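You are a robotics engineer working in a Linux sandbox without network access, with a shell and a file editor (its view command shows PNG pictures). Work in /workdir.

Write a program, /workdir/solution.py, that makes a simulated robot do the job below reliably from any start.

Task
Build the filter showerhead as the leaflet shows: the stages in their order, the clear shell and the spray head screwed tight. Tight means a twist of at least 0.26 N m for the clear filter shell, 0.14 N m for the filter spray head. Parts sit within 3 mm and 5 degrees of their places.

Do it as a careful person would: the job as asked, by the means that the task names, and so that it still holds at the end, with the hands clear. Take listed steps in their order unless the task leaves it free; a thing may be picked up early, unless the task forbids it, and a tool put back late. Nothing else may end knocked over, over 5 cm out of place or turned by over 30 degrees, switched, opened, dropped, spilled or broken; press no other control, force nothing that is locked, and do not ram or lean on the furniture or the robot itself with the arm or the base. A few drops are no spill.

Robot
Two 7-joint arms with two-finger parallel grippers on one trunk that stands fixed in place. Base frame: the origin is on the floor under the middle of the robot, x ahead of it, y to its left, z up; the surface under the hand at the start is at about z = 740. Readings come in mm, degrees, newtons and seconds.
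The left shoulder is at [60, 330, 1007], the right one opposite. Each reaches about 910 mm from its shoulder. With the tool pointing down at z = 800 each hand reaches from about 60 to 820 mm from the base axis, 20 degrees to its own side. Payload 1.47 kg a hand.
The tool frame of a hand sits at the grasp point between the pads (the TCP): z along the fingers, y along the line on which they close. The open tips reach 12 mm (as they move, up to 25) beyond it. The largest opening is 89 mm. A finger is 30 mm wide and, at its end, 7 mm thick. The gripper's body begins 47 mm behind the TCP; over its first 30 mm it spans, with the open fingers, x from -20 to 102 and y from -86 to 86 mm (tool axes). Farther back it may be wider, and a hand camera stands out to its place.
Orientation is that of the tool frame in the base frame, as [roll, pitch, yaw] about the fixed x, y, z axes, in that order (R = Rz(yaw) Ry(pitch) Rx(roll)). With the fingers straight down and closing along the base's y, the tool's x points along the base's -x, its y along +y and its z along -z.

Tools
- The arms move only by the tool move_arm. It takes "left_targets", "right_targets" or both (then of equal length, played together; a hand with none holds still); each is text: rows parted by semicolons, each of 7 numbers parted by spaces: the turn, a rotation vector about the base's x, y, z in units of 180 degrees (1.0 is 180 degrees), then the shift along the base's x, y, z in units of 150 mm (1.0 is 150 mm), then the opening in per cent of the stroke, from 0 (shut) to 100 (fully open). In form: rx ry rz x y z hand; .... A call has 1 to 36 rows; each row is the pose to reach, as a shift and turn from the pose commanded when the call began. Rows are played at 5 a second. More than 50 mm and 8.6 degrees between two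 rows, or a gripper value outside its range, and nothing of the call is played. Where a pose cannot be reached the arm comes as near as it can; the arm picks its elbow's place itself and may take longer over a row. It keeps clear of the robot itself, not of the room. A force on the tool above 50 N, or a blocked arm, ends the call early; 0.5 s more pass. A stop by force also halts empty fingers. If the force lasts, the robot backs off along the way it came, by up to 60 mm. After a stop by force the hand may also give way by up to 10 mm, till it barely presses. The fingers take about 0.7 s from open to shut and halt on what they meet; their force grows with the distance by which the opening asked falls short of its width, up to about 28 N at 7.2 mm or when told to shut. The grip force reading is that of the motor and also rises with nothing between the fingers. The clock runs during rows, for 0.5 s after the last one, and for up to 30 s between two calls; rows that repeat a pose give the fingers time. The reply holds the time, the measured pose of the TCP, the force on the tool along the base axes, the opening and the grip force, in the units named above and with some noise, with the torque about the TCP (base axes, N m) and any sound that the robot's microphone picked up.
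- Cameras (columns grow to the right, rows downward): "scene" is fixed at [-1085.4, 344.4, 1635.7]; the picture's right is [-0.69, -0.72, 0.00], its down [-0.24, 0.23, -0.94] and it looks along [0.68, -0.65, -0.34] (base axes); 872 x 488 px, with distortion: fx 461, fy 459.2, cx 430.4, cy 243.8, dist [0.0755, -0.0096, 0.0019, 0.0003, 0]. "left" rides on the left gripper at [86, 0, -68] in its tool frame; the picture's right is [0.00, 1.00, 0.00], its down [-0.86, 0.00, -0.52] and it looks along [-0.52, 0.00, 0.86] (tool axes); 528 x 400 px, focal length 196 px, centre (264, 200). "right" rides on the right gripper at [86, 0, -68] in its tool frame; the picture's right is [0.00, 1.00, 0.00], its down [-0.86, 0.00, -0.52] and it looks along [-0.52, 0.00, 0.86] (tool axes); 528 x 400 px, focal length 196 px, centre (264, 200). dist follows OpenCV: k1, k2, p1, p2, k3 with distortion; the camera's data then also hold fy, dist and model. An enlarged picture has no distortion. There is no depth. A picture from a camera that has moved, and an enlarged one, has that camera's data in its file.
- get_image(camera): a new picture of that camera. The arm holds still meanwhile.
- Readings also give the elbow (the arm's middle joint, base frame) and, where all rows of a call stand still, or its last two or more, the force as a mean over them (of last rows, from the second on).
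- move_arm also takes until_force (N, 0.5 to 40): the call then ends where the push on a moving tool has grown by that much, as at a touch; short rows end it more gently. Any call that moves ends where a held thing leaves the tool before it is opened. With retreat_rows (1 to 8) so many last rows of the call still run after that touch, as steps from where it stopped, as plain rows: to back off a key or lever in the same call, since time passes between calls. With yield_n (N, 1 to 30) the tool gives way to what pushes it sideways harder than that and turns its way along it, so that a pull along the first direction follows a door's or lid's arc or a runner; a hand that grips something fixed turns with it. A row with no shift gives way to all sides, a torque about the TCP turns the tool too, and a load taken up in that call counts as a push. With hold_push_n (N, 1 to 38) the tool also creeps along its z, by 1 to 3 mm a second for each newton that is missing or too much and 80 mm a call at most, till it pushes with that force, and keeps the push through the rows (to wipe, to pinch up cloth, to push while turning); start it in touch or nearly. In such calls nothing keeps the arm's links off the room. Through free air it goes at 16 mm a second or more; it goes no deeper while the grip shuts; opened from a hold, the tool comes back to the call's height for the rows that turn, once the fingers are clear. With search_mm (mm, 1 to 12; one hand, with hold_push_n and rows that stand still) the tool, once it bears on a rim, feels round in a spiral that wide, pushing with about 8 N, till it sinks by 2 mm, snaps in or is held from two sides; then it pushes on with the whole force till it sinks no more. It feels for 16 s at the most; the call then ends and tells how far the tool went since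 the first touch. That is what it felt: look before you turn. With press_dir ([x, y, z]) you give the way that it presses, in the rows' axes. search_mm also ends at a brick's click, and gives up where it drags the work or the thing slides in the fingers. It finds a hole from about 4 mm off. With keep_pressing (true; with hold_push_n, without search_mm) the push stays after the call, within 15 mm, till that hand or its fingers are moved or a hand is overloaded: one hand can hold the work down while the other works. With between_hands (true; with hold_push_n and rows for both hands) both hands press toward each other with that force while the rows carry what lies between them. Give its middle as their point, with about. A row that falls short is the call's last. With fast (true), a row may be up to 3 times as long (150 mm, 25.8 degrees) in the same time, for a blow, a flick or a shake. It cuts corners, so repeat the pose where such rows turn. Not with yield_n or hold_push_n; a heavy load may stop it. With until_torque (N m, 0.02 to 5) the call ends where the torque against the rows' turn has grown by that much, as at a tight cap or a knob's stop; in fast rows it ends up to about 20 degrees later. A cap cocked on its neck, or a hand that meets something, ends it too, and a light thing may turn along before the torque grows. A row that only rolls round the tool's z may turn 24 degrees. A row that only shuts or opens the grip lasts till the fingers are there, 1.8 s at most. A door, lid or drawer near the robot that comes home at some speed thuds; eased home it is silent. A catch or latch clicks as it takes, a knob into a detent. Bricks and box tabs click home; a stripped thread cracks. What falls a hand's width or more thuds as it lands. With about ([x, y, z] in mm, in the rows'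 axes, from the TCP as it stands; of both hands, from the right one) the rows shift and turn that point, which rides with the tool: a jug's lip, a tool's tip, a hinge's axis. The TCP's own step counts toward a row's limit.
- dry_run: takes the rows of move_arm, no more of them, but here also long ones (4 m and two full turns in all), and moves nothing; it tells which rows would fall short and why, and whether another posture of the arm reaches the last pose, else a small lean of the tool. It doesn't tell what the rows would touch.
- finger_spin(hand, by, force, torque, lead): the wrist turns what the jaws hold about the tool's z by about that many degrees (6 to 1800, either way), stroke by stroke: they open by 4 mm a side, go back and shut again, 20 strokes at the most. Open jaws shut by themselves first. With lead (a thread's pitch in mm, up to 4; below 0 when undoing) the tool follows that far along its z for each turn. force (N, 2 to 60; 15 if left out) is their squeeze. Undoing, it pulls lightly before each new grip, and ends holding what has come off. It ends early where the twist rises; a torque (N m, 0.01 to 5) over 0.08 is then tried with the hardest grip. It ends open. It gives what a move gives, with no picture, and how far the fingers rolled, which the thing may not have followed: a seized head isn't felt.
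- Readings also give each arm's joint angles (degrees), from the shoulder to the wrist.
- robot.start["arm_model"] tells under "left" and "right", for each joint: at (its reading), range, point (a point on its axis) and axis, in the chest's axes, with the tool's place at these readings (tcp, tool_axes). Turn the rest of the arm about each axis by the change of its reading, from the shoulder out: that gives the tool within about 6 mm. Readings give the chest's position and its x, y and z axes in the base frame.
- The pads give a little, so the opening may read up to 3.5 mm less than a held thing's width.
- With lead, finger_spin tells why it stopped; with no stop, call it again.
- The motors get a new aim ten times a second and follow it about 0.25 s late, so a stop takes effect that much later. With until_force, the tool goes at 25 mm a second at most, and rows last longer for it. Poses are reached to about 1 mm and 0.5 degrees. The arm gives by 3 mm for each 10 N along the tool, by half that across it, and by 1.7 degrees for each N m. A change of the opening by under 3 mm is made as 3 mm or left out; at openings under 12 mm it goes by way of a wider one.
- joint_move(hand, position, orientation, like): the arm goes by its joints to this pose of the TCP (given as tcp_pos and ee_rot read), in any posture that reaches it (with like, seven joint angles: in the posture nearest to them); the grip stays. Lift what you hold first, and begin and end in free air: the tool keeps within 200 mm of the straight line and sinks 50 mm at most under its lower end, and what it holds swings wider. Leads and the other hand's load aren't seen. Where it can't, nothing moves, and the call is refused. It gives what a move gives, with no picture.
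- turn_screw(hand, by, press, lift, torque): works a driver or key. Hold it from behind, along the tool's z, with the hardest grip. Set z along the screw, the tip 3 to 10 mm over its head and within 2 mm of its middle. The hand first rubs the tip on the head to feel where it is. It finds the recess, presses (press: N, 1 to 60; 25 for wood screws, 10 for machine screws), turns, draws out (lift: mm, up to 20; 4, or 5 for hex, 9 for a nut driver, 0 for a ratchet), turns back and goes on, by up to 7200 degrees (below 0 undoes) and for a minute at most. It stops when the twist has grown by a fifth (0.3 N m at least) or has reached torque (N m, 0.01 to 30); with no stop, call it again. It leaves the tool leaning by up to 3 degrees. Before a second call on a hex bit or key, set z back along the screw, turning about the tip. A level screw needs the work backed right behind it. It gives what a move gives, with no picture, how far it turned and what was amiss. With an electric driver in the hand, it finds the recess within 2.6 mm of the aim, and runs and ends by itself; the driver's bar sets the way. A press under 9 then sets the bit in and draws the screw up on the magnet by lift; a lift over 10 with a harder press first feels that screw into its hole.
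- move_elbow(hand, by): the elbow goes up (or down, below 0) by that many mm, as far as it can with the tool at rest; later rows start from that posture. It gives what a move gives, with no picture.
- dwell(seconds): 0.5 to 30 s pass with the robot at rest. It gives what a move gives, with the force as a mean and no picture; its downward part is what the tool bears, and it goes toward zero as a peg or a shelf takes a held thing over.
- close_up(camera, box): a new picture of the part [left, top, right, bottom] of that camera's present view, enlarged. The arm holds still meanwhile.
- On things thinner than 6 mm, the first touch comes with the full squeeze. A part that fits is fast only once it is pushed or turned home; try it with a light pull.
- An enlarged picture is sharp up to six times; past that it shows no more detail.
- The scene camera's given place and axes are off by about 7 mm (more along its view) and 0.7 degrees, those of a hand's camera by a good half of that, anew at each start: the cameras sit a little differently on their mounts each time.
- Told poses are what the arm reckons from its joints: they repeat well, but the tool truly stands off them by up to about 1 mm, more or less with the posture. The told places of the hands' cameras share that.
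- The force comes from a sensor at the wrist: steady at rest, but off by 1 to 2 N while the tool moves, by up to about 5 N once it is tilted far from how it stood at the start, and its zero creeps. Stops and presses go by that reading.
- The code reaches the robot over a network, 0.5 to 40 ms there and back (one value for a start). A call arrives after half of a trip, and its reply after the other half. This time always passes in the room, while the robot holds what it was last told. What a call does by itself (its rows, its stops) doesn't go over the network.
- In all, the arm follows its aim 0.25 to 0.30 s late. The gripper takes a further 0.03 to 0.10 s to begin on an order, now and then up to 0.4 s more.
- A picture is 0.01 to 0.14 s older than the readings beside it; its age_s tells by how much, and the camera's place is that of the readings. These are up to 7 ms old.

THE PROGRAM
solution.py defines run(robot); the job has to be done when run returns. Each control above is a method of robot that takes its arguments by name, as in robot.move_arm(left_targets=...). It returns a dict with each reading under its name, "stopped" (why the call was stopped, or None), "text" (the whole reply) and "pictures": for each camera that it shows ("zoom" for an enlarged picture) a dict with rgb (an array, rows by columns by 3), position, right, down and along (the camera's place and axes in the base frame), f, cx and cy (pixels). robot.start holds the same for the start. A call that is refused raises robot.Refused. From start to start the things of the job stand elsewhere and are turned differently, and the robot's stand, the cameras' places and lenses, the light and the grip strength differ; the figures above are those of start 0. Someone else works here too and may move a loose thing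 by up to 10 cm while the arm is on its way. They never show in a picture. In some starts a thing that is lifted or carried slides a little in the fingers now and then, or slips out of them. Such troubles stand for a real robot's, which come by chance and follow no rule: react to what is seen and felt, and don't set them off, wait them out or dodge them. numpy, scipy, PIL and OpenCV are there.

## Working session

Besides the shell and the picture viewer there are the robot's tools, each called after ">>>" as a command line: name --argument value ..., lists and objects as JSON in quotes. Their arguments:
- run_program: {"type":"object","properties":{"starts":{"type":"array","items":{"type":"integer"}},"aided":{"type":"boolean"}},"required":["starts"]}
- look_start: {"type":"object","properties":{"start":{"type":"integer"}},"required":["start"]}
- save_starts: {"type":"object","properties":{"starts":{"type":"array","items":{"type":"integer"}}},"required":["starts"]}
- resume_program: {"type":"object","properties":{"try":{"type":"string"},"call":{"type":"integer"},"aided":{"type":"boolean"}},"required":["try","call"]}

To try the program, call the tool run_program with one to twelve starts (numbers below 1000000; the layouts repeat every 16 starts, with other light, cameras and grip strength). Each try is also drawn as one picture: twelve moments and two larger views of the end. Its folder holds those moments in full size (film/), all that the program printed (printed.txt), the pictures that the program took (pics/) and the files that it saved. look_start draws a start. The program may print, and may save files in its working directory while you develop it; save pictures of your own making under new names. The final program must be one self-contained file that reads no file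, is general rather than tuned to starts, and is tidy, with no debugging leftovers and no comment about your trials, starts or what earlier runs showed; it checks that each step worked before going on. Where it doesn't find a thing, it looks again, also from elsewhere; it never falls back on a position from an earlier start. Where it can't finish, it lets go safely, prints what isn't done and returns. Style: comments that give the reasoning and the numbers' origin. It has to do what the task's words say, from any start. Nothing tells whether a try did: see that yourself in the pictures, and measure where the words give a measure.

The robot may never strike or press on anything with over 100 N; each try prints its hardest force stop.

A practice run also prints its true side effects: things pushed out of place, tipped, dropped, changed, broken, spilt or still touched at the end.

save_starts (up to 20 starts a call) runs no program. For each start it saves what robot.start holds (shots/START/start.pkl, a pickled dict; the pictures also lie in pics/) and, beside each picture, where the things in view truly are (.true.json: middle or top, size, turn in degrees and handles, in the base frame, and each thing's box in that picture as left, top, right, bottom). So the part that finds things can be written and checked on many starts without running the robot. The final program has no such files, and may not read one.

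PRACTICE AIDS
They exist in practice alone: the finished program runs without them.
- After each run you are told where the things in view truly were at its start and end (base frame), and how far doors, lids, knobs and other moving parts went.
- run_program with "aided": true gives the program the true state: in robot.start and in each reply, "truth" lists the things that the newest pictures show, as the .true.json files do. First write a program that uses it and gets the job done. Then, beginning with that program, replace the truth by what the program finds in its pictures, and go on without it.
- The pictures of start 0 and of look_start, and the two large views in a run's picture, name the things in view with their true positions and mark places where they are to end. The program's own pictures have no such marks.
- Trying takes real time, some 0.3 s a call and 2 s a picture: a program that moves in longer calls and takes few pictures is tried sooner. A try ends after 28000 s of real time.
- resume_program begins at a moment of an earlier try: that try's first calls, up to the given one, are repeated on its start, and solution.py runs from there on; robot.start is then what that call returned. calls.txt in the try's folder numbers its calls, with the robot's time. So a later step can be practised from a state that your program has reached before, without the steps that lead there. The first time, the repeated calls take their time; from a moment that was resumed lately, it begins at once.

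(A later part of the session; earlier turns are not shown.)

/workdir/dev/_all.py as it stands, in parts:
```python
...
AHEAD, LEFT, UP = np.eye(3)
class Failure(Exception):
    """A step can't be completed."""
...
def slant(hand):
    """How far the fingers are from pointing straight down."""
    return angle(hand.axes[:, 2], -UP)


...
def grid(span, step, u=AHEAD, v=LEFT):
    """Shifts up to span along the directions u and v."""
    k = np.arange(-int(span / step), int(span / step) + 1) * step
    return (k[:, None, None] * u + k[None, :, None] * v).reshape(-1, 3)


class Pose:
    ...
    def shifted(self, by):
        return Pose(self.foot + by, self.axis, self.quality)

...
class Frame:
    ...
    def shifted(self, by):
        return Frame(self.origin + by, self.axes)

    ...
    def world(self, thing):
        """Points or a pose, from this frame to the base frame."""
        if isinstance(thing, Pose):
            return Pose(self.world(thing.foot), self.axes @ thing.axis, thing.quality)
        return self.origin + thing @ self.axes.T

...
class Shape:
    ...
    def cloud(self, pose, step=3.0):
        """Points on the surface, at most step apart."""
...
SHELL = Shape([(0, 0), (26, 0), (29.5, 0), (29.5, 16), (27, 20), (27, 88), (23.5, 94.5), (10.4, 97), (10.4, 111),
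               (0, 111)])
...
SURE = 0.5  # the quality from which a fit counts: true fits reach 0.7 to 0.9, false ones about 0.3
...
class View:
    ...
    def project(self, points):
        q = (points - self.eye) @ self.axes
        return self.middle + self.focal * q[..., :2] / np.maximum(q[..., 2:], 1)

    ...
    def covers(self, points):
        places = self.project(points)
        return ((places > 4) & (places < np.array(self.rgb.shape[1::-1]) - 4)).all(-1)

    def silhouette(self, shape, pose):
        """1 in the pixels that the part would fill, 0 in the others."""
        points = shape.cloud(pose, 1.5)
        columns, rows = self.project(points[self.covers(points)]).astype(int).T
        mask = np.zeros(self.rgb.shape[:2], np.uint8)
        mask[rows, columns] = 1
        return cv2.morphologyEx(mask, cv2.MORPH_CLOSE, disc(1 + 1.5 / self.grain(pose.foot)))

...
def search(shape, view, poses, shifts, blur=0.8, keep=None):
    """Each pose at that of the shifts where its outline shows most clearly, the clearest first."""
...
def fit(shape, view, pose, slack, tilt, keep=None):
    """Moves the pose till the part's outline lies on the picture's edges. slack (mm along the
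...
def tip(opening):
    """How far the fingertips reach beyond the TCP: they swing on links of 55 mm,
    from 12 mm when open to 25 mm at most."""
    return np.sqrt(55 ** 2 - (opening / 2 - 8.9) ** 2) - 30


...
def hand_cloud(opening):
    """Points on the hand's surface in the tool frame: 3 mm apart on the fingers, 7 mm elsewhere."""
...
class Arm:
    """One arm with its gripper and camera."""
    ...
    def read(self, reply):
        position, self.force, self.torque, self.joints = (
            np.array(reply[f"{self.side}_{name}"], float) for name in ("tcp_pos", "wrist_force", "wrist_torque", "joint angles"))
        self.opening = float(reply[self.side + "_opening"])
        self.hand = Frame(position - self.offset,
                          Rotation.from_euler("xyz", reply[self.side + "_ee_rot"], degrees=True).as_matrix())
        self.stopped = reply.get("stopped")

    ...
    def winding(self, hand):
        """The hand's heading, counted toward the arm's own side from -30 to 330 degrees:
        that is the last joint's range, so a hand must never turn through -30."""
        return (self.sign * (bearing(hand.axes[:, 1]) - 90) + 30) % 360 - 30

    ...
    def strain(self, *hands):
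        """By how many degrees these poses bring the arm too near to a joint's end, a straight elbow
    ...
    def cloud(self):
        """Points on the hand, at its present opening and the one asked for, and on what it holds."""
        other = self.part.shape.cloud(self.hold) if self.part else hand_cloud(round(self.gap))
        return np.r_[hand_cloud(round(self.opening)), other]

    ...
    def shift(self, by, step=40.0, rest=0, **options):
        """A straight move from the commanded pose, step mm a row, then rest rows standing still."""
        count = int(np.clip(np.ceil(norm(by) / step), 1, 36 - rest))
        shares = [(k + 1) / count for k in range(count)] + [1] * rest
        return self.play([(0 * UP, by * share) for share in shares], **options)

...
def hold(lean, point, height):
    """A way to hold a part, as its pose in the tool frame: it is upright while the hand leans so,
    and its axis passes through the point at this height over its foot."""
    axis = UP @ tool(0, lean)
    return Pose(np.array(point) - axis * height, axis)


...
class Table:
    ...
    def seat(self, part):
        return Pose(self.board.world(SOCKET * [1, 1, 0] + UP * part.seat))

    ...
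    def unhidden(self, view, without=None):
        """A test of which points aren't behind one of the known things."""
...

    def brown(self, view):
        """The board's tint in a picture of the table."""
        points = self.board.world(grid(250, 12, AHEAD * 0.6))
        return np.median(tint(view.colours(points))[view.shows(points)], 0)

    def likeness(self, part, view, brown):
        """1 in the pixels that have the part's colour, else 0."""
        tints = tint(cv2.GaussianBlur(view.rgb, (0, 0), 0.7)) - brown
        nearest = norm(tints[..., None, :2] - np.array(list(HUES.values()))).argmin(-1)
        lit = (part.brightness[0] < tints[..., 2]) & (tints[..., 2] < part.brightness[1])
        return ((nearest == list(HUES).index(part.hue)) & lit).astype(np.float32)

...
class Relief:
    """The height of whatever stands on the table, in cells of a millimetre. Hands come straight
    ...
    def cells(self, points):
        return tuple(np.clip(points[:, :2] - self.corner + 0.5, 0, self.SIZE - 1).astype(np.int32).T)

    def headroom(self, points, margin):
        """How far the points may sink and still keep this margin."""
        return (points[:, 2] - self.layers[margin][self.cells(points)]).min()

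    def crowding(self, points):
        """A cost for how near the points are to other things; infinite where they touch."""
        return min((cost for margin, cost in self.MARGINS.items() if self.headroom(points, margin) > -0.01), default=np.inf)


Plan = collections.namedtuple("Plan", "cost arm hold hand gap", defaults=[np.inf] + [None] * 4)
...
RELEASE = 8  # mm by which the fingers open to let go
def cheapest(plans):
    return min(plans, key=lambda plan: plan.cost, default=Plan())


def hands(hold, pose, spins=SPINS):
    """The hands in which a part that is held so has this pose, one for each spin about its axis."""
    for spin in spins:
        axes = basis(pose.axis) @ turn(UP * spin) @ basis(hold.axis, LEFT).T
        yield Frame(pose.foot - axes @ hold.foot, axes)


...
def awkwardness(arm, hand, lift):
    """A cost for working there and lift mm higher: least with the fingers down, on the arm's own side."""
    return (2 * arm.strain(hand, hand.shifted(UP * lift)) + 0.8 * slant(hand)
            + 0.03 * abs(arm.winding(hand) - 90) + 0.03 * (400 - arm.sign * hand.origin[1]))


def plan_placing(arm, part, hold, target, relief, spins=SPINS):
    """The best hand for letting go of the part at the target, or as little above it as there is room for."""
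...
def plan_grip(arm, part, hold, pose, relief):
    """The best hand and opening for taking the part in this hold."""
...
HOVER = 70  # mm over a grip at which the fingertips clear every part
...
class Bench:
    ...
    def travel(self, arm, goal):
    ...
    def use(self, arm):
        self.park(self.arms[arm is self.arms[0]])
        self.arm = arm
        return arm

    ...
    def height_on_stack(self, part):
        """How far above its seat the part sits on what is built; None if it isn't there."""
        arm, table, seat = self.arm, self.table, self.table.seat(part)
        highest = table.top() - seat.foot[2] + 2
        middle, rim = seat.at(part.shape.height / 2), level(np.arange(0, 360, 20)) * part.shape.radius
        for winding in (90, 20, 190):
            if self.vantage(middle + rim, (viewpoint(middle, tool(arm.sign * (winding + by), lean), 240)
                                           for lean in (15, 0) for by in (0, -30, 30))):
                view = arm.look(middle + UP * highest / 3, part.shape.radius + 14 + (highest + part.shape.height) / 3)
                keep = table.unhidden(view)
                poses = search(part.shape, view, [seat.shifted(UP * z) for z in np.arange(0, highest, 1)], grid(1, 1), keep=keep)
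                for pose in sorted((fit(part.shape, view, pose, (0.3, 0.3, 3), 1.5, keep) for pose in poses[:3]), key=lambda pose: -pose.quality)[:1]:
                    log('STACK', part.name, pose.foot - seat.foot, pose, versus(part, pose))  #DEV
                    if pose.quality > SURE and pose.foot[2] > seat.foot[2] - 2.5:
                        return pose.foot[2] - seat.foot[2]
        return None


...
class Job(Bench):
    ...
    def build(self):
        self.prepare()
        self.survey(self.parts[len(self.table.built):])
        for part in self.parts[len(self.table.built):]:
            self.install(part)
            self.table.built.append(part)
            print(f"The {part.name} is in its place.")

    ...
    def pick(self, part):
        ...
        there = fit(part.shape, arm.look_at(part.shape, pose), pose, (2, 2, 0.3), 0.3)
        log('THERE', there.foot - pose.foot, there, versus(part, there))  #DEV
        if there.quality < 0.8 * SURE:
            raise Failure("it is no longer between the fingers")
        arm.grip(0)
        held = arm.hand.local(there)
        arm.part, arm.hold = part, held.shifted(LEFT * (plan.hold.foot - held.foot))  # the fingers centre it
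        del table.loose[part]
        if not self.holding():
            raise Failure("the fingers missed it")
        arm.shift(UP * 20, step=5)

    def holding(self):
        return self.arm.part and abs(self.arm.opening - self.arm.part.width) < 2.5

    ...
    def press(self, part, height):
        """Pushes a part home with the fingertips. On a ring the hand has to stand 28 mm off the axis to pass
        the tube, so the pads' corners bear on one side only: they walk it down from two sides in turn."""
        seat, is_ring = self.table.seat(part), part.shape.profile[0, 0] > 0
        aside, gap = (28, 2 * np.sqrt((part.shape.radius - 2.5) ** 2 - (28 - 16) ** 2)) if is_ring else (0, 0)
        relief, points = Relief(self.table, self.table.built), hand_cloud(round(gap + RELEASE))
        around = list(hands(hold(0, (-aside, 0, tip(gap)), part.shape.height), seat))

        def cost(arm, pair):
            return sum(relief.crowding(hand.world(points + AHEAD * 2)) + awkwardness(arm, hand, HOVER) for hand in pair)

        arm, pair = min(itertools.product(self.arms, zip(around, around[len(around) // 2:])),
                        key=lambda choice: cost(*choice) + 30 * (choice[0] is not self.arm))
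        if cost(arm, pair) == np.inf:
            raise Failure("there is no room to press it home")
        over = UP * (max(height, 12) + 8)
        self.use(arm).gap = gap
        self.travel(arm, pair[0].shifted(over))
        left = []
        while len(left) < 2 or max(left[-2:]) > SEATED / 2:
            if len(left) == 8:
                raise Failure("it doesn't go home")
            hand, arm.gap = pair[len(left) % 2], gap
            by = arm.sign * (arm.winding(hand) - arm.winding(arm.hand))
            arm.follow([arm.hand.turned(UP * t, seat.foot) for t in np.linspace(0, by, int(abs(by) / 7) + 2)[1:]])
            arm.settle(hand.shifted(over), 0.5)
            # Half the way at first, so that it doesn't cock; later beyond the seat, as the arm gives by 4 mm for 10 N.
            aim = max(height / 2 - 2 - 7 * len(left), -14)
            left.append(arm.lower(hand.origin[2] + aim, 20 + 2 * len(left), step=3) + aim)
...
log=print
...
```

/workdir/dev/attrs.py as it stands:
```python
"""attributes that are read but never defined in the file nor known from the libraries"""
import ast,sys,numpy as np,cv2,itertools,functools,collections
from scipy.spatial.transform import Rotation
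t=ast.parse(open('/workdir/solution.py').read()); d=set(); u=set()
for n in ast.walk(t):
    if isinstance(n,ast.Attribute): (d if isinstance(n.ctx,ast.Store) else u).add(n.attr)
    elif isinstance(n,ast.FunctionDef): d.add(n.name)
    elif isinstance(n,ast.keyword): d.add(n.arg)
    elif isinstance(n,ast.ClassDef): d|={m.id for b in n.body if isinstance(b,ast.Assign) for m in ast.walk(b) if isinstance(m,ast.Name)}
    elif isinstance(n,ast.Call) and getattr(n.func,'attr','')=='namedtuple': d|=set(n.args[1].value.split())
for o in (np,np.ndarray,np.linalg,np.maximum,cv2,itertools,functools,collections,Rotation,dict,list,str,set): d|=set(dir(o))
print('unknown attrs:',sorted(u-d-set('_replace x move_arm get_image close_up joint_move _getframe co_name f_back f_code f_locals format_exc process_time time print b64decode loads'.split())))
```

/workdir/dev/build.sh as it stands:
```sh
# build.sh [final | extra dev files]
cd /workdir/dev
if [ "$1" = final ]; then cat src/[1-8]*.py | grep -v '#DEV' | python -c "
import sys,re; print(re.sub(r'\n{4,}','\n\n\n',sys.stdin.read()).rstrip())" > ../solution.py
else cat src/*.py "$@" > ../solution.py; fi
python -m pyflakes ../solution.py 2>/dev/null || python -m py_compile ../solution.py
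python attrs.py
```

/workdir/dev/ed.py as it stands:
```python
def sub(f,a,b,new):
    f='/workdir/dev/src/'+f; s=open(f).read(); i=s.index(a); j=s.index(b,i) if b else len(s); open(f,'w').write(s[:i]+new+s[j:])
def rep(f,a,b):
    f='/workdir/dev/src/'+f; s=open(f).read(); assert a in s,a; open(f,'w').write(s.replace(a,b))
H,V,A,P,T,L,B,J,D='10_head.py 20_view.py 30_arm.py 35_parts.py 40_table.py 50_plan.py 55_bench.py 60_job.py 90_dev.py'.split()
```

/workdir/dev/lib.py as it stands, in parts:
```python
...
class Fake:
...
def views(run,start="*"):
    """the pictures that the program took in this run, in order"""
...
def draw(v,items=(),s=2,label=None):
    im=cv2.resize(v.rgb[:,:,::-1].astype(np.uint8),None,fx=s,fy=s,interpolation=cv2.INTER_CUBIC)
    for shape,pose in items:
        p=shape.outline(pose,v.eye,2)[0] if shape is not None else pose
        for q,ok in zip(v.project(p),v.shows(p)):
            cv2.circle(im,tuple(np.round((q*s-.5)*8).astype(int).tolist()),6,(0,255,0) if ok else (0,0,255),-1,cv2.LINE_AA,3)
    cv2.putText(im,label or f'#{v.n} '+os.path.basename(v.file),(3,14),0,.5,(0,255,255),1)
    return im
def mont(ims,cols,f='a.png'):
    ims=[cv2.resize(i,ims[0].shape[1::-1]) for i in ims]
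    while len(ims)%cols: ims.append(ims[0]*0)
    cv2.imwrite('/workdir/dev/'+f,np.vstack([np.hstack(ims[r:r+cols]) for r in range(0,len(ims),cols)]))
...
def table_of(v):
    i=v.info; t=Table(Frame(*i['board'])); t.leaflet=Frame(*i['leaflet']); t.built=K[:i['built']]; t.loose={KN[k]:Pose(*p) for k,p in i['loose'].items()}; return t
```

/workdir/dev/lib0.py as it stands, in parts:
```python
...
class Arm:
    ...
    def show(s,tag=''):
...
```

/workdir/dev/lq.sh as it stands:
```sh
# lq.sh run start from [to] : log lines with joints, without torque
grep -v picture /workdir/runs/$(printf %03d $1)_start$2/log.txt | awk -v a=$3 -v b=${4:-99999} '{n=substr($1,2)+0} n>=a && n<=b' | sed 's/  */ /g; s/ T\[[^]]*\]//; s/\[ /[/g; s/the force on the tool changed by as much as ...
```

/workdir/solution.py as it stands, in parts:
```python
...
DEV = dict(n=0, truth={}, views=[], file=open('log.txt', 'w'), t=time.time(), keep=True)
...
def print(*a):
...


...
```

```bash
cd /workdir/dev; python -m pyflakes --version; python - <<'EOF'
from ed import *
rep(V,'''    def silhouette(self, shape, pose):
        """1 in the pixels that the part would fill, 0 in the others."""
        points = shape.cloud(pose, 1.5)
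        columns, rows = self.project(points[self.covers(points)]).astype(int).T
''','''    def silhouette(self, shape, pose, keep=None):
        """1 in the pixels that the part would fill, 0 in the others. keep picks the points of it that count."""
        points = shape.cloud(pose, 1.5)
        columns, rows = self.project(points[self.covers(points) & (keep(points) if keep else True)]).astype(int).T
''')
rep(T,'''    def brown(self, view):''','''    def shows_colour(self, part, view, pose, brown):
        """Whether what can be seen of a part on the work has mostly its colour. Through the shell the stages show."""
        inside = view.silhouette(part.coloured, pose, self.unhidden(view)) > 0
        log('     colour', self.likeness(part, view, brown)[inside].mean().round(2))  #DEV
        return part.shape is SHELL or self.likeness(part, view, brown)[inside].sum() > 0.4 * inside.sum()

    def brown(self, view):''')
rep(B,"                    if pose.quality > SURE and pose.foot[2] > seat.foot[2] - 2.5:\n","                    if pose.quality > SURE and pose.foot[2] > seat.foot[2] - 2.5 and table.shows_colour(part, view, pose, arm.brown):\n")
rep(J,'''        if not self.holding():
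            raise Failure("the fingers missed it")
        arm.shift(UP * 20, step=5)
''','''        if self.holding():
            arm.shift(UP * 20, step=5)
        if not self.holding():
            raise Failure("the fingers don't hold it")
''')
sub(J,"        around = list(hands(hold(0, (-aside","        left = []",'''        around = list(hands(hold(0, (-aside, 0, tip(gap)), part.shape.height), seat))
        plans = []
        for arm in self.arms:
            costs = [relief.crowding(hand.world(points)) + awkwardness(arm, hand, HOVER) for hand in around]
            # Opposite sides (12 spins apart) are best; a neighbour may leave room only for sides nearer to each other.
            plans += [Plan(costs[i] + costs[i - apart] - 20 * apart + 30 * (arm is not self.arm), arm,
                           hand=(around[i], around[i - apart])) for i in range(len(around)) for apart in range(8, 13)]
        cost, arm, _, pair, _ = cheapest(plans)
        if cost == np.inf:
            raise Failure("there is no room to press it home")
        log('PRESS', arm.side, round(cost), [round(arm.winding(hand)) for hand in pair])  #DEV
        over = UP * (max(height, 12, *(-relief.headroom(hand.world(points), 8) for hand in around)) + 8)
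        self.use(arm).gap = gap
        self.travel(arm, pair[0].shifted(over))
''')
rep(J,"hand_cloud(round(gap + RELEASE))\n","hand_cloud(round(gap + RELEASE)) + AHEAD * 2  # the palm may brush the tube\n")
EOF
cat >> attrs.py <<'EOF'
import symtable,builtins
top=symtable.symtable(open('/workdir/solution.py').read(),'s','exec'); g={s.get_name() for s in top.get_symbols() if s.is_assigned() or s.is_imported()}|set(dir(builtins)); used=set()
def walk(t):
    for s in t.get_symbols():
        if s.is_global() and s.is_referenced():
            used.add(s.get_name())
            if s.get_name() not in g: print('UNDEFINED',s.get_name(),'in',t.get_name())
    for c in t.get_children(): walk(c)
walk(top); print('unused:',sorted(g-used-set(dir(builtins))-{'run'}), sorted({n.name for n in ast.walk(t) if isinstance(n,ast.FunctionDef)}-u-{n.id for n in ast.walk(t) if isinstance(n,ast.Name)}-{'run','__init__','__repr__','__getattr__'}))
EOF
sh build.sh
cat > t17.py <<'EOF'
from lib import *
import _all; L=[]; _all.log=lambda *a:L.append(a[-1])
for run,n in [(39,6),(43,18),(43,20),(43,29),(40,7)]:
    out=[]
    for v in views(run,n):
        i=v.info
        if i['why']=='height_on_stack':
            table=table_of(v); part=KN[i['part']]; seat=table.seat(part); view=v; keep=table.unhidden(view); highest = table.top() - seat.foot[2] + 2
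            poses = search(part.shape, view, [seat.shifted(UP * z) for z in np.arange(0, highest, 1)], grid(1, 1), keep=keep)
            pose=max((fit(part.shape, view, pose, (0.3, 0.3, 3), 1.5, keep) for pose in poses[:3]), key=lambda pose: pose.quality)
            table.shows_colour(part,view,pose,i['brown']); out.append(f"{part.name[:6]} h{pose.foot[2]-seat.foot[2]:.1f} q{pose.quality:.2f} c{L[-1]:.2f};")
    print(run,n,*out)
EOF
python t17.py
```

```text
unknown attrs: []
UNDEFINED self in top
UNDEFINED part in top
unused: [] []
39 6 base h1.4 q0.82 c0.90; seal h9.6 q0.70 c0.87; seal h1.4 q0.78 c0.96; lower  h1.6 q0.80 c0.69; cotton h0.7 q0.82 c0.88; copper h-0.3 q0.91 c0.96; carbon h-0.1 q0.89 c0.91; minera h0.6 q0.91 c0.94; upper  h0.3 q0.87 c0.75; shell h8.7 q0.85 c0.84; shell h0.2 q0.86 c0.83; restri h1.1 q0.97 c1.00; restri h0.8 q0.97 c1.00; restri h0.2 q0.96 c1.00; spray  h0.2 q0.91 c0.95;
43 18 base h0.4 q0.83 c0.96; seal h0.6 q0.75 c0.00; seal h-0.0 q0.77 c0.00;
43 20 base h0.6 q0.82 c0.98; seal h-0.3 q0.76 c0.00; seal h-0.2 q0.76 c0.00; seal h-0.1 q0.74 c0.00; seal h-0.4 q0.77 c0.00;
43 29 base h0.1 q0.87 c0.94; seal h-0.8 q0.78 c0.00; seal h-0.7 q0.75 c0.00;
40 7 base h-0.4 q0.78 c0.97; seal h11.1 q0.91 c0.87; seal h13.6 q0.56 c0.80; seal h11.0 q0.92 c0.88; seal h10.8 q0.92 c0.88;
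python3.13: No module named pyflakes
```

```bash
cd /workdir/dev; sed -i "s/if s.get_name() not in g: print/if s.get_name() not in g and t.get_name()!='top': print/" attrs.py; sh build.sh
```

```text
unknown attrs: []
unused: [] []
```

>>> run_program --starts '[17,18,20,24,26,29]' --aided true

```text
start 17: the program ran to its end; ended at 875 s after 502 calls; force stops 0; side effects: none; picture: runs/045_start17/film.png
truly, at the start (base frame, mm): shower filter base middle [290.0, -61.0, 809.0], turned -109.0 degrees; filter housing seal middle [359.0, 134.0, 757.0], turned -90.0 degrees; steel filter screen middle [359.0, 225.0, 758.0], turned -90.0 degrees; cotton filter stage middle [530.0, -254.0, 755.0], turned -17.0 degrees; copper filter stage middle [560.0, 23.0, 755.0], turned 51.0 degrees; carbon filter stage middle [434.0, -77.0, 755.0], turned 95.0 degrees; mineral filter stage middle [415.0, 302.0, 747.0], turned -29.0 degrees; steel filter screen middle [359.0, -205.0, 758.0], turned -90.0 degrees; flow restrictor middle [298.0, 3.0, 757.0], turned -118.0 degrees; clear filter shell middle [523.0, -97.0, 776.0], turned -48.0 degrees; filter spray head middle [518.0, 167.0, 780.0], turned 16.0 degrees; brown work board middle [444.0, 10.0, 752.0], turned -90.0 degrees; shower filter leaflet middle [754.0, 7.0, 873.0], turned -97.0 degrees
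truly, at the end (base frame, mm): shower filter base middle [469.0, 10.0, 809.0], turned -93.0 degrees; filter housing seal middle [469.0, 9.0, 780.0], turned -81.0 degrees; steel filter screen middle [469.0, 10.0, 794.0], turned -88.0 degrees; cotton filter stage middle [469.0, 10.0, 803.0], turned -24.0 degrees; copper filter stage middle [469.0, 10.0, 817.0], turned 92.0 degrees; carbon filter stage middle [469.0, 10.0, 831.0], turned 136.0 degrees; mineral filter stage middle [469.0, 10.0, 845.0], turned -47.0 degrees; steel filter screen middle [469.0, 10.0, 854.0], turned -94.0 degrees; flow restrictor middle [469.0, 10.0, 895.0], turned -135.0 degrees; clear filter shell middle [469.0, 10.0, 837.0], turned 80.0 degrees; filter spray head middle [469.0, 10.0, 916.0], turned 13.0 degrees
truly, parts that move: heated towel rail switch slides from 0 (shut) to 13 (open) mm: 0 at the start, 0 to 0 on the way, 0 at the end
#150 seal: row 1 (left hand): the held thing left the tool; the commanded pose is now the measu
#393 The shell is tightened with 0.48 N m.
#499 The spray head is tightened with 0.29 N m.
#501 The showerhead is built.
502 calls 131 pictures 1513 s, cpu 110

start 18: the program ran to its end; ended at 653 s after 369 calls; force stops 0; side effects: none; picture: runs/045_start18/film.png
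truly, at the start (base frame, mm): shower filter base middle [480.0, -146.0, 809.0], turned -80.0 degrees; filter housing seal middle [443.0, -18.0, 757.0], turned -92.0 degrees; steel filter screen middle [446.0, 73.0, 758.0], turned -92.0 degrees; cotton filter stage middle [674.0, -412.0, 754.0], turned -47.0 degrees; copper filter stage middle [605.0, 23.0, 755.0], turned -136.0 degrees; carbon filter stage middle [538.0, -240.0, 755.0], turned 88.0 degrees; mineral filter stage middle [514.0, 152.0, 747.0], turned 65.0 degrees; steel filter screen middle [434.0, -357.0, 758.0], turned -92.0 degrees; flow restrictor middle [476.0, -214.0, 757.0], turned -156.0 degrees; clear filter shell middle [648.0, -291.0, 775.0], turned 177.0 degrees; filter spray head middle [639.0, -203.0, 780.0], turned 4.0 degrees; brown work board middle [525.0, -145.0, 752.0], turned -92.0 degrees
truly, at the end (base frame, mm): shower filter base middle [551.0, -145.0, 809.0], turned -92.0 degrees; filter housing seal middle [550.0, -146.0, 787.0], turned -91.0 degrees; steel filter screen middle [551.0, -145.0, 794.0], turned -92.0 degrees; cotton filter stage middle [551.0, -145.0, 803.0], turned -12.0 degrees; copper filter stage middle [551.0, -145.0, 817.0], turned -136.0 degrees; carbon filter stage middle [551.0, -145.0, 831.0], turned 44.0 degrees; mineral filter stage middle [551.0, -145.0, 845.0], turned 67.0 degrees; steel filter screen middle [550.0, -145.0, 854.0], turned -92.0 degrees; flow restrictor middle [476.0, -214.0, 757.0], turned -156.0 degrees; clear filter shell middle [648.0, -296.0, 775.0], turned -95.0 degrees; filter spray head middle [639.0, -203.0, 780.0], turned 4.0 degrees
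#199 cotton stage: the work isn't where it was.
#351 shell: there is no room to take it.
#355 shell: there is no room to take it.
#359 shell: there is no room to take it.
#363 shell: there is no room to take it.
#367 shell: there is no room to take it.
#367 Stopped: the shell can't be put in its place. Not in place: shell, restrictor, spray head.
369 calls 118 pictures 877 s, cpu 122

start 20: the program ran to its end; ended at 369 s after 198 calls; force stops 0; side effects: none; picture: runs/045_start20/film.png
truly, at the start (base frame, mm): shower filter base middle [446.0, -40.0, 809.0], turned 58.0 degrees; filter housing seal middle [498.0, 59.0, 757.0], turned -89.0 degrees; steel filter screen middle [496.0, 149.0, 758.0], turned -89.0 degrees; cotton filter stage middle [695.0, -384.0, 747.0], turned 97.0 degrees; copper filter stage middle [728.0, -4.0, 755.0], turned -76.0 degrees; carbon filter stage middle [528.0, -51.0, 755.0], turned -95.0 degrees; mineral filter stage middle [571.0, 68.0, 755.0], turned -169.0 degrees; steel filter screen middle [504.0, -281.0, 758.0], turned -89.0 degrees; flow restrictor middle [431.0, -201.0, 757.0], turned -105.0 degrees; clear filter shell middle [654.0, -200.0, 776.0], turned -179.0 degrees; filter spray head middle [672.0, -84.0, 780.0], turned 10.0 degrees; brown work board middle [585.0, -64.0, 752.0], turned -89.0 degrees
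truly, at the end (base frame, mm): shower filter base middle [610.0, -63.0, 809.0], turned -29.0 degrees; filter housing seal middle [611.0, -63.0, 780.0], turned -101.0 degrees; steel filter screen middle [610.0, -63.0, 794.0], turned -29.0 degrees; cotton filter stage middle [695.0, -384.0, 747.0], turned 97.0 degrees; copper filter stage middle [728.0, -4.0, 755.0], turned -76.0 degrees; carbon filter stage middle [528.0, -51.0, 755.0], turned -95.0 degrees; mineral filter stage middle [571.0, 68.0, 755.0], turned -169.0 degrees; steel filter screen middle [504.0, -281.0, 758.0], turned -89.0 degrees; flow restrictor middle [431.0, -201.0, 757.0], turned -105.0 degrees; clear filter shell middle [654.0, -215.0, 776.0], turned -93.0 degrees; filter spray head middle [672.0, -84.0, 780.0], turned 10.0 degrees
#144 seal: row 1 (right hand): the held thing left the tool; the commanded pose is now the meas
#196 lower screen: the arm has no free way.
#196 lower screen: the arm has no free way.
#196 lower screen: the arm has no free way.
#196 lower screen: the arm has no free way.
#196 Stopped: the lower screen can't be put in its place. Not in place: lower screen, cotton st
198 calls 67 pictures 510 s, cpu 59

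start 24: the program ran to its end; ended at 210 s after 113 calls; force stops 0; side effects: none; picture: runs/045_start24/film.png
truly, at the start (base frame, mm): shower filter base middle [419.0, -40.0, 809.0], turned -90.0 degrees; filter housing seal middle [309.0, 84.0, 757.0], turned -90.0 degrees; steel filter screen middle [309.0, 175.0, 758.0], turned -90.0 degrees; cotton filter stage middle [309.0, -337.0, 747.0], turned -146.0 degrees; copper filter stage middle [536.0, 290.0, 747.0], turned -147.0 degrees; carbon filter stage middle [390.0, -198.0, 755.0], turned 32.0 degrees; mineral filter stage middle [412.0, 252.0, 747.0], turned -63.0 degrees; steel filter screen middle [309.0, -255.0, 758.0], turned -90.0 degrees; flow restrictor middle [364.0, -36.0, 757.0], turned 120.0 degrees; clear filter shell middle [505.0, -50.0, 776.0], turned -70.0 degrees; filter spray head middle [486.0, 56.0, 780.0], turned -35.0 degrees; brown work board middle [394.0, -40.0, 752.0], turned -90.0 degrees; shower filter leaflet middle [719.0, -95.0, 873.0], turned -98.0 degrees
truly, at the end (base frame, mm): shower filter base middle [419.0, -40.0, 809.0], turned -90.0 degrees; filter housing seal middle [394.0, 60.0, 750.0], turned 44.0 degrees; steel filter screen middle [309.0, 175.0, 758.0], turned -90.0 degrees; cotton filter stage middle [309.0, -337.0, 747.0], turned -146.0 degrees; copper filter stage middle [536.0, 290.0, 747.0], turned -147.0 degrees; carbon filter stage middle [390.0, -198.0, 755.0], turned 32.0 degrees; mineral filter stage middle [412.0, 252.0, 747.0], turned -63.0 degrees; steel filter screen middle [309.0, -255.0, 758.0], turned -90.0 degrees; flow restrictor middle [364.0, -36.0, 757.0], turned 120.0 degrees; clear filter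 shell middle [505.0, -50.0, 776.0], turned -68.0 degrees; filter spray head middle [486.0, 56.0, 780.0], turned -35.0 degrees
#80 seal: the work isn't where it was.
#99 seal: there is no room to take it.
#103 seal: there is no room to take it.
#107 seal: there is no room to take it.
#111 seal: there is no room to take it.
#111 Stopped: the seal can't be put in its place. Not in place: seal, lower screen, cotton stag
113 calls 53 pictures 305 s, cpu 60

start 26: the program ran to its end; ended at 331 s after 186 calls; force stops 0; side effects: none; picture: runs/045_start26/film.png
truly, at the start (base frame, mm): shower filter base middle [505.0, -43.0, 809.0], turned -83.0 degrees; filter housing seal middle [409.0, 185.0, 757.0], turned -90.0 degrees; steel filter screen middle [409.0, 275.0, 758.0], turned -90.0 degrees; cotton filter stage middle [485.0, -213.0, 753.0], turned 39.0 degrees; copper filter stage middle [624.0, 266.0, 755.0], turned -17.0 degrees; carbon filter stage middle [373.0, -79.0, 755.0], turned -25.0 degrees; mineral filter stage middle [499.0, 334.0, 753.0], turned 104.0 degrees; steel filter screen middle [409.0, -155.0, 758.0], turned -90.0 degrees; flow restrictor middle [396.0, -23.0, 757.0], turned 153.0 degrees; clear filter shell middle [627.0, 44.0, 776.0], turned 65.0 degrees; filter spray head middle [642.0, 363.0, 772.0], turned -166.0 degrees; brown work board middle [494.0, 60.0, 752.0], turned -90.0 degrees
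truly, at the end (base frame, mm): shower filter base middle [519.0, 60.0, 809.0], turned -90.0 degrees; filter housing seal middle [519.0, 60.0, 782.0], turned -104.0 degrees; steel filter screen middle [409.0, 275.0, 758.0], turned -90.0 degrees; cotton filter stage middle [485.0, -213.0, 753.0], turned 39.0 degrees; copper filter stage middle [624.0, 266.0, 755.0], turned -17.0 degrees; carbon filter stage middle [373.0, -79.0, 755.0], turned -25.0 degrees; mineral filter stage middle [499.0, 334.0, 753.0], turned 104.0 degrees; steel filter screen middle [409.0, -155.0, 758.0], turned -90.0 degrees; flow restrictor middle [396.0, -23.0, 757.0], turned 153.0 degrees; clear filter shell middle [625.0, 45.0, 776.0], turned 129.0 degrees; filter spray head middle [642.0, 363.0, 772.0], turned -166.0 degrees
#133 seal: row 1 (left hand): the held thing left the tool; the commanded pose is now the measu
#150 seal: row 1 (left hand): the held thing left the tool; the commanded pose is now the measu
#166 seal: row 1 (left hand): the held thing left the tool; the commanded pose is now the measu
#183 seal: row 1 (left hand): the held thing left the tool; the commanded pose is now the measu
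#183 Stopped: the seal can't be put in its place. Not in place: seal, lower screen, cotton stag
186 calls 58 pictures 442 s, cpu 43

start 29: the program ran to its end; ended at 575 s after 333 calls; force stops 0; side effects: none; picture: runs/045_start29/film.png
truly, at the start (base frame, mm): shower filter base middle [305.0, 77.0, 809.0], turned -93.0 degrees; filter housing seal middle [309.0, 184.0, 757.0], turned -90.0 degrees; steel filter screen middle [309.0, 275.0, 758.0], turned -90.0 degrees; cotton filter stage middle [508.0, -177.0, 755.0], turned -176.0 degrees; copper filter stage middle [526.0, 310.0, 755.0], turned -126.0 degrees; carbon filter stage middle [231.0, 6.0, 754.0], turned -16.0 degrees; mineral filter stage middle [389.0, 290.0, 755.0], turned 119.0 degrees; steel filter screen middle [309.0, -155.0, 758.0], turned -90.0 degrees; flow restrictor middle [227.0, -86.0, 749.0], turned -176.0 degrees; clear filter shell middle [448.0, -43.0, 776.0], turned 165.0 degrees; filter spray head middle [465.0, 153.0, 780.0], turned -178.0 degrees; shower filter leaflet middle [682.0, -2.0, 873.0], turned -92.0 degrees; brown work board middle [394.0, 60.0, 752.0], turned -90.0 degrees
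truly, at the end (base frame, mm): shower filter base middle [419.0, 60.0, 809.0], turned -89.0 degrees; filter housing seal middle [420.0, 60.0, 780.0], turned -104.0 degrees; steel filter screen middle [419.0, 60.0, 854.0], turned -90.0 degrees; cotton filter stage middle [419.0, 60.0, 803.0], turned -176.0 degrees; copper filter stage middle [420.0, 60.0, 817.0], turned -126.0 degrees; carbon filter stage middle [420.0, 60.0, 831.0], turned -106.0 degrees; mineral filter stage middle [419.0, 60.0, 845.0], turned 129.0 degrees; steel filter screen middle [419.0, 60.0, 794.0], turned -90.0 degrees; flow restrictor middle [227.0, -86.0, 749.0], turned -176.0 degrees; clear filter shell middle [448.0, -43.0, 776.0], turned 165.0 degrees; filter spray head middle [465.0, 153.0, 780.0], turned -178.0 degrees
truly, parts that move: heated towel rail switch slides from 0 (shut) to 13 (open) mm: 0 at the start, 0 to 0 on the way, 0 at the end
#264 mineral stage: it is no longer between the fingers.
#315 shell: there is no room to take it.
#319 shell: there is no room to take it.
#323 shell: there is no room to take it.
#327 shell: there is no room to take it.
#331 shell: there is no room to take it.
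#331 Stopped: the shell can't be put in its place. Not in place: shell, restrictor, spray head.
333 calls 110 pictures 807 s, cpu 106
```

```bash
cd /workdir/dev; f() { W=190 sh lq.sh $@ | sed 's/ q\[[^]]*\]//; s/ stopped in row [0-9]* ([a-z]* hand)://; s/shift<//; s/ tilt0//'; }; f 45 18 112 150 | grep -E 'lower<press|PRESS|STACK|grip<press'; echo; f 45 26 112 152 | grep -E 'lower<press|PRESS|STACK|grip<press|left the'
```

```text
#121 STACK seal [0.14 -1.06 11.98] [550.7 -146. 789.6] ax[-0.01 -0.02 1. ] q0.86 ERR[0.7 -0. -0.3] true tilt 2 yaw -90.0
#121 PRESS right -219 [240, 60]
#128 lower<press r t210 p[565.4 -168.6 811.5] w240 F[0. -0.2 5. ] op47.1 g1.1
#129 lower<press r t210 p[564.9 -168.8 811.7] w240 F[1.5 0.3 0.8] op47.1 g0.7
#130 grip<press r t211 p[564.6 -168.8 811.8] w240 F[0. -0.4 0.1] op55.3 g0.0
#137 lower<press r t225 p[537.3 -120.2 806. ] w60 F[-1.9 -0.1 6.9] op48.1 g1.2
#138 lower<press r t226 p[536.5 -120.6 806. ] w60 F[0.4 -0.5 1.1] op47.1 g0.1
#139 grip<press r t227 p[536.5 -120.6 806. ] w60 F[0. -0.1 -0.1] op55.3 g0.0
#143 lower<press r t238 p[566.1 -170.1 804.5] w240 tilt1 F[-5.3 -1.7 17.1] op49.2 g5.1
#144 lower<press r t238 p[565. -169.9 805.3] w240 F[0. 0.4 2.5] op47.1 g0.2
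#145 grip<press r t240 p[564.8 -170. 804.2] w240 F[0.2 -0.1 0.1] op55.3 g0.1

#117 STACK seal [0.82 -1. 6.49] [519.3 58.9 784.8] ax[0.02 -0.02 1. ] q0.49 ERR[0.3 -1.1 -2.1] true tilt 7 yaw -104.0
#119 STACK seal [0.93 -0.07 7.29] [519.4 59.9 785.6] ax[-0.01 0.06 1. ] q0.56 ERR[0.3 -0. -1.3] true tilt 7 yaw -104.0
#119 PRESS left -214 [15, 195]
#123 lower<press l t198 p[492.8 51.3 811.7] w15 tilt1 F[-1. 0.2 7. ] op47.5 g1.6
#124 lower<press l t198 p[492.2 52.6 812.3] w15 F[0.9 -0.3 1.9] op47.2 g0.8
#125 grip<press l t200 p[491.5 52.6 811.6] w15 tilt1 F[0.1 0.2 0.2] op55.2 g0.1
#132 lower<press l t214 p[546.9 66.3 806. ] w195 F[-1.1 1.4 9.9] op48.5 g2.5
#133 lower<press l t215 p[546.2 66.6 807.1] w195 F[1.5 0.1 2.9] op47.2 g0.2 the held thing left the tool; the commanded po
#133 PRINT Trouble with the seal: the arm was stopped on its way: the held thing left the tool; the commanded pose is now the measured one.
#136 STACK seal [0.73 0.02 4.12] [519.2 59.9 782.4] ax[0.02 -0.01 1. ] q0.63 ERR[-0.8 -0.1 1.5] true tilt 5 yaw -105.0
#136 PRESS left -214 [15, 195]
#142 lower<press l t235 p[491.5 50.9 809. ] w15 F[-2. 0.8 6.5] op48.0 g0.9
#143 lower<press l t236 p[491.8 52.1 810. ] w15 F[-1. 0.1 2.4] op47.2 g0.1
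#144 grip<press l t237 p[491.6 51.9 809. ] w15 F[0.2 0.4 0.6] op55.2 g0.1
#149 lower<press l t249 p[546.2 65.8 805.9] w195 tilt1 F[-3.7 2.1 13.7] op49.2 g4.7
#150 lower<press l t250 p[545.5 66.5 807. ] w195 F[-0.1 0.5 3.2] op47.2 g0.7 the held thing left the tool; the commanded p
#150 PRINT Trouble with the seal: the arm was stopped on its way: the held thing left the tool; the commanded pose is now the measured one.
```

```bash
cd /workdir/dev; cat > l.sh <<'EOF'
# l.sh run start from [to] : short log lines
W=${W:-190} sh /workdir/dev/lq.sh $@ | sed 's/ q\[[^]]*\]//; s/ stopped in row [0-9]* ([a-z]* hand)://; s/shift<//; s/ tilt0//; s/ax\[-\?0\. -\?0\. 1\. \?\] //g'
EOF
sh l.sh 45 18 146 160 | grep -E 'PRESS|STACK|colour'; sh l.sh 45 18 197 199 | grep LOCATE;  sh l.sh 45 24 78 80 | grep LOCATE; sh l.sh 45 29 255 265 | grep -E 'INSPECT|THERE'; sh l.sh 45 20 192 198; python -c "
from lib import *
ims=[]
for n,why,lo,hi in ((18,'height_on_stack',146,160),(18,'locate_stack',197,199),(24,'locate_stack',78,80),(29,'pick',255,265)):
    ims+=[draw(v,s=.9,label=f'{n} #{v.n}') for v in views(45,n) if v.info['why']==why and lo<=v.n<=hi]
mont(ims,3)"
```

```text
#154 PRESSED [6.65 1.15 -0.35 -1.45]
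#156 STACK seal [0.32 -0.05 -0.16] [550.9 -145. 777.5] ax[-0.01 0. 1. ] q0.57 ERR[0.9 1.1 -7.4] true tilt 14 yaw -91.0
#156 colour 0.36
#158 STACK seal [0.18 -0.74 1.59] [550.7 -145.6 779.3] ax[-0.01 0.05 1. ] q0.65 ERR[0.7 0.5 -5.6] true tilt 14 yaw -91.0
#158 colour 0.85
#199 LOCATE lower screen [-1.83 2.03 0.02] [549. -143.2 791.7] q0.48 ERR[-1. 1.8 -0.3] true tilt 0 yaw -92.0
#80 LOCATE base [0.67 -0.84 -0.16] [419.9 -40.7 748.3] q0.44 ERR[0.9 -0.7 0.3] true tilt 0 yaw -90.0
#257 INSPECT mineral stage [389.7 290.4 747.6] q0.94 -> [389.5 290.1 747.6] q0.93 ERR[0.5 0.1 -0.4] true tilt 0 yaw 119.0
#264 THERE [0.19 -0.45 -0.01] [389.7 289.6 747.6] q0.21 ERR[-17.3 57.6 -0.4] true tilt 0 yaw 129.0
#192 HOLD lower screen [611.5 -63.6 889.7] q0.89 -> [611.3 -63.5 890.1] ax[-0.01 -0.01 1. ] q0.81 ERR[0.3 0.5 0.1] true tilt 1 yaw -29.0 | [611.3 -63.5 890.1] ax[-0.01 -0.01 1.
#193 follow<settle<insert l t347 p[610.3 -62. 894. ] w150 tilt1 F[0.4 -0.2 -0.4] op44.8 g25.6
#194 lower<insert l t353 p[609.9 -61.6 823.5] w150 tilt1 F[0.3 -0.5 1.4] op44.8 g25.8
#194 LOWERED lower screen short 0.3 ERR[0.6 0.8 0.3] true tilt 0 yaw -29.0
#195 grip<release<insert l t354 p[609.9 -61.8 823.5] w150 tilt1 F[0.3 -0.7 2.2] op52.9 g0.1
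#196 release<insert l t355 p[610.5 -61.8 832.6] w150 tilt1 F[0.7 0.1 -0.2] op52.9 g0.0
#196 PRINT Trouble with the lower screen: the arm has no free way.
#196 PRINT Trouble with the lower screen: the arm has no free way.
#196 PRINT Trouble with the lower screen: the arm has no free way.
#196 PRINT Trouble with the lower screen: the arm has no free way.
#196 PRINT Stopped: the lower screen can't be put in its place. Not in place: lower screen, cotton stage, copper stage, carbon stage, mineral stage, upper screen, shell, restrictor, spray he
#197 follow<travel<park l t367 p[381.6 337.9 1039.2] w77 F[0. -0.4 -0.2] op52.9 g0.0
#198 follow<travel<park l t369 p[329.7 430.1 1067.3] w60 F[0.4 -0.2 -0.3] op52.9 g0.1
```

View /workdir/dev/a.png

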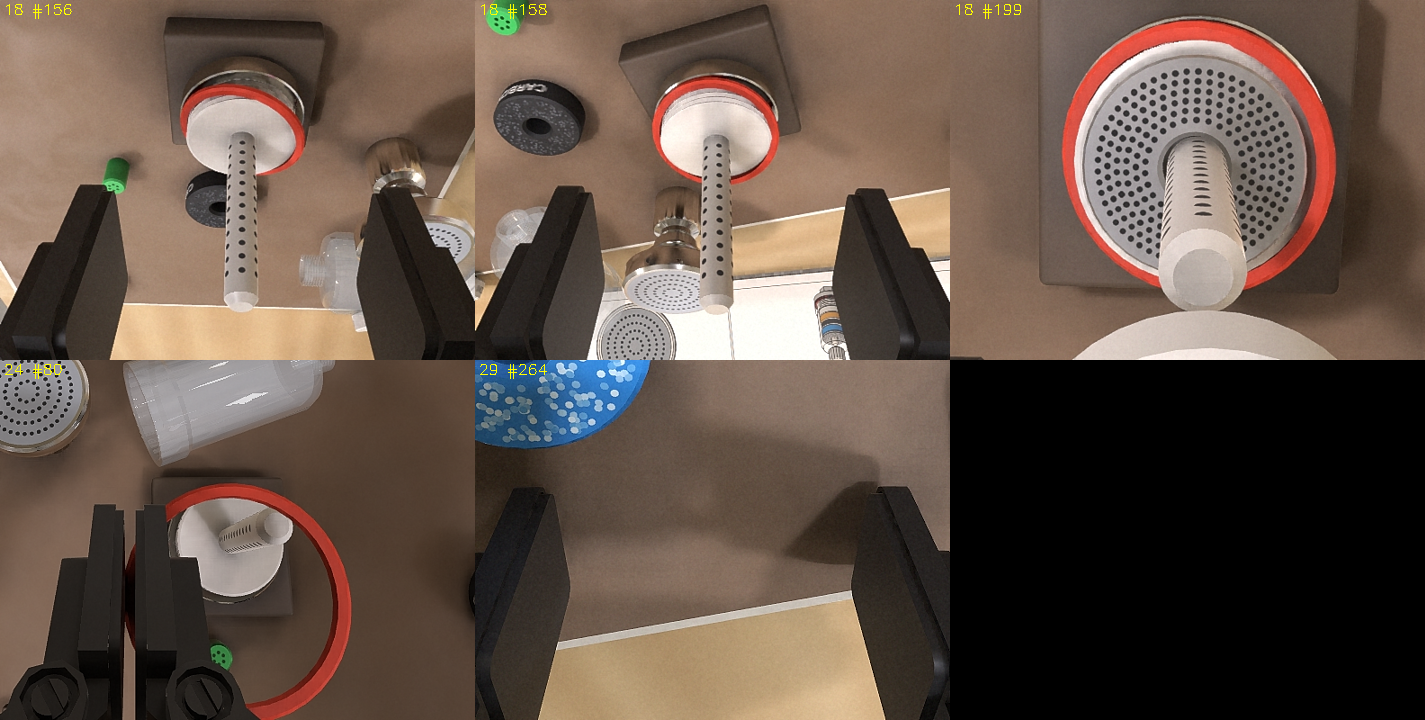

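```bash
cd /workdir/dev
cat > t18.py <<'EOF'
from lib import *
import _all; _all.log=lambda *a:0
for n in (18,29):
    v=views(45,n)[-1]; tb=table_of(v); p=KN['shell']; r=Fake(n); arms=Arm(r,'left'),Arm(r,'right')
    print(n,tb.loose[p],tb.seat(p).foot)
    a,b=Relief(tb,[p]),Relief(tb,tb.built)
    for arm in arms:
        out=[]
        for lean in (-90,-80,-70,-60,-45,-30,30,40,50,60,75,90):
            h=hold(lean,0*UP,60); out.append(f"{lean}:{plan_grip(arm,p,h,tb.loose[p],a).cost:.0f}/{plan_placing(arm,p,h,tb.seat(p),b).cost:.0f}")
        print('  ',arm.side,*out)
EOF
python t18.py
```

```text
18 [ 704.2 -300.7  774.7] ax[-1.    0.09 -0.  ] q0.00 [ 550.66 -144.96  781.67]
   left -90:inf/89 -80:inf/81 -70:inf/72 -60:inf/64 -45:inf/52 -30:inf/40 30:inf/42 40:inf/50 50:inf/58 60:inf/67 75:inf/79 90:inf/inf
   right -90:inf/85 -80:inf/77 -70:inf/69 -60:inf/56 -45:inf/44 -30:inf/32 30:inf/32 40:inf/40 50:inf/48 60:inf/56 75:105/68 90:71/inf
29 [464.7 -96.8 776.3] ax[-0.29  0.96 -0.02] q0.00 [419.91  58.96 781.59]
   left -90:inf/130 -80:inf/101 -70:inf/86 -60:inf/69 -45:inf/46 -30:inf/34 30:inf/34 40:inf/43 50:inf/51 60:inf/59 75:inf/72 90:14/inf
   right -90:inf/105 -80:inf/84 -70:inf/74 -60:inf/62 -45:inf/50 -30:inf/38 30:inf/38 40:inf/46 50:inf/54 60:inf/63 75:inf/75 90:16/inf
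```

```bash
cd /workdir/dev; cat > t18.py <<'EOF'
from lib import *
import _all; _all.log=lambda *a:0
n=18
v=views(45,n)[-1]; tb=table_of(v); p=KN['shell']; r=Fake(n); arm=Arm(r,'right'); a=Relief(tb,[p]); print({k.name:q.foot.round() for k,q in tb.loose.items()})
for lean in (-90,-80,75,90):
  for hand in hands(hold(lean,0*UP,60),tb.loose[p]):
    if slant(hand)<20:
        c=hand_cloud(63); pts=hand.world(c); d=pts[:,2]-a.layers[2][a.cells(pts)]
        print(lean,round(slant(hand)),round(arm.winding(hand)),d.min().round(1),c[d.argmin()],pts[d.argmin()].round(),arm.strain(hand))
EOF
python t18.py
```

```text
{'spray head': array([ 639., -202.,  748.]), 'restrictor': array([ 477., -214.,  748.]), 'shell': array([ 704., -301.,  775.])}
-90 15 5 -42.1 [-16.   -31.5   20.14] [ 658. -322.  747.] inf
-90 0 5 5.8 [  8.    68.64 -47.  ] [ 643. -226.  821.] inf
-90 15 5 -42.1 [13.09 31.5  20.14] [ 634. -269.  747.] 12.395382405756635
-80 18 5 -43.2 [ 16.   -31.5   20.14] [ 630. -319.  744.] inf
-80 10 5 3.7 [  8.    68.64 -47.  ] [ 635. -225.  819.] inf
-80 18 5 -43.5 [10.18 31.5  20.14] [ 640. -270.  745.] 4.325863586882804
75 15 185 2.1 [ -8.   -68.64 -47.  ] [ 631. -225.  818.] 11.002533386245851
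90 0 185 5.8 [ -8.   -68.64 -47.  ] [ 643. -226.  821.] 0.0
90 15 185 -42.1 [-13.09 -31.5   20.14] [ 634. -269.  747.] 0.0
90 15 185 -42.1 [16.   31.5  20.14] [ 658. -322.  747.] 0.0
```

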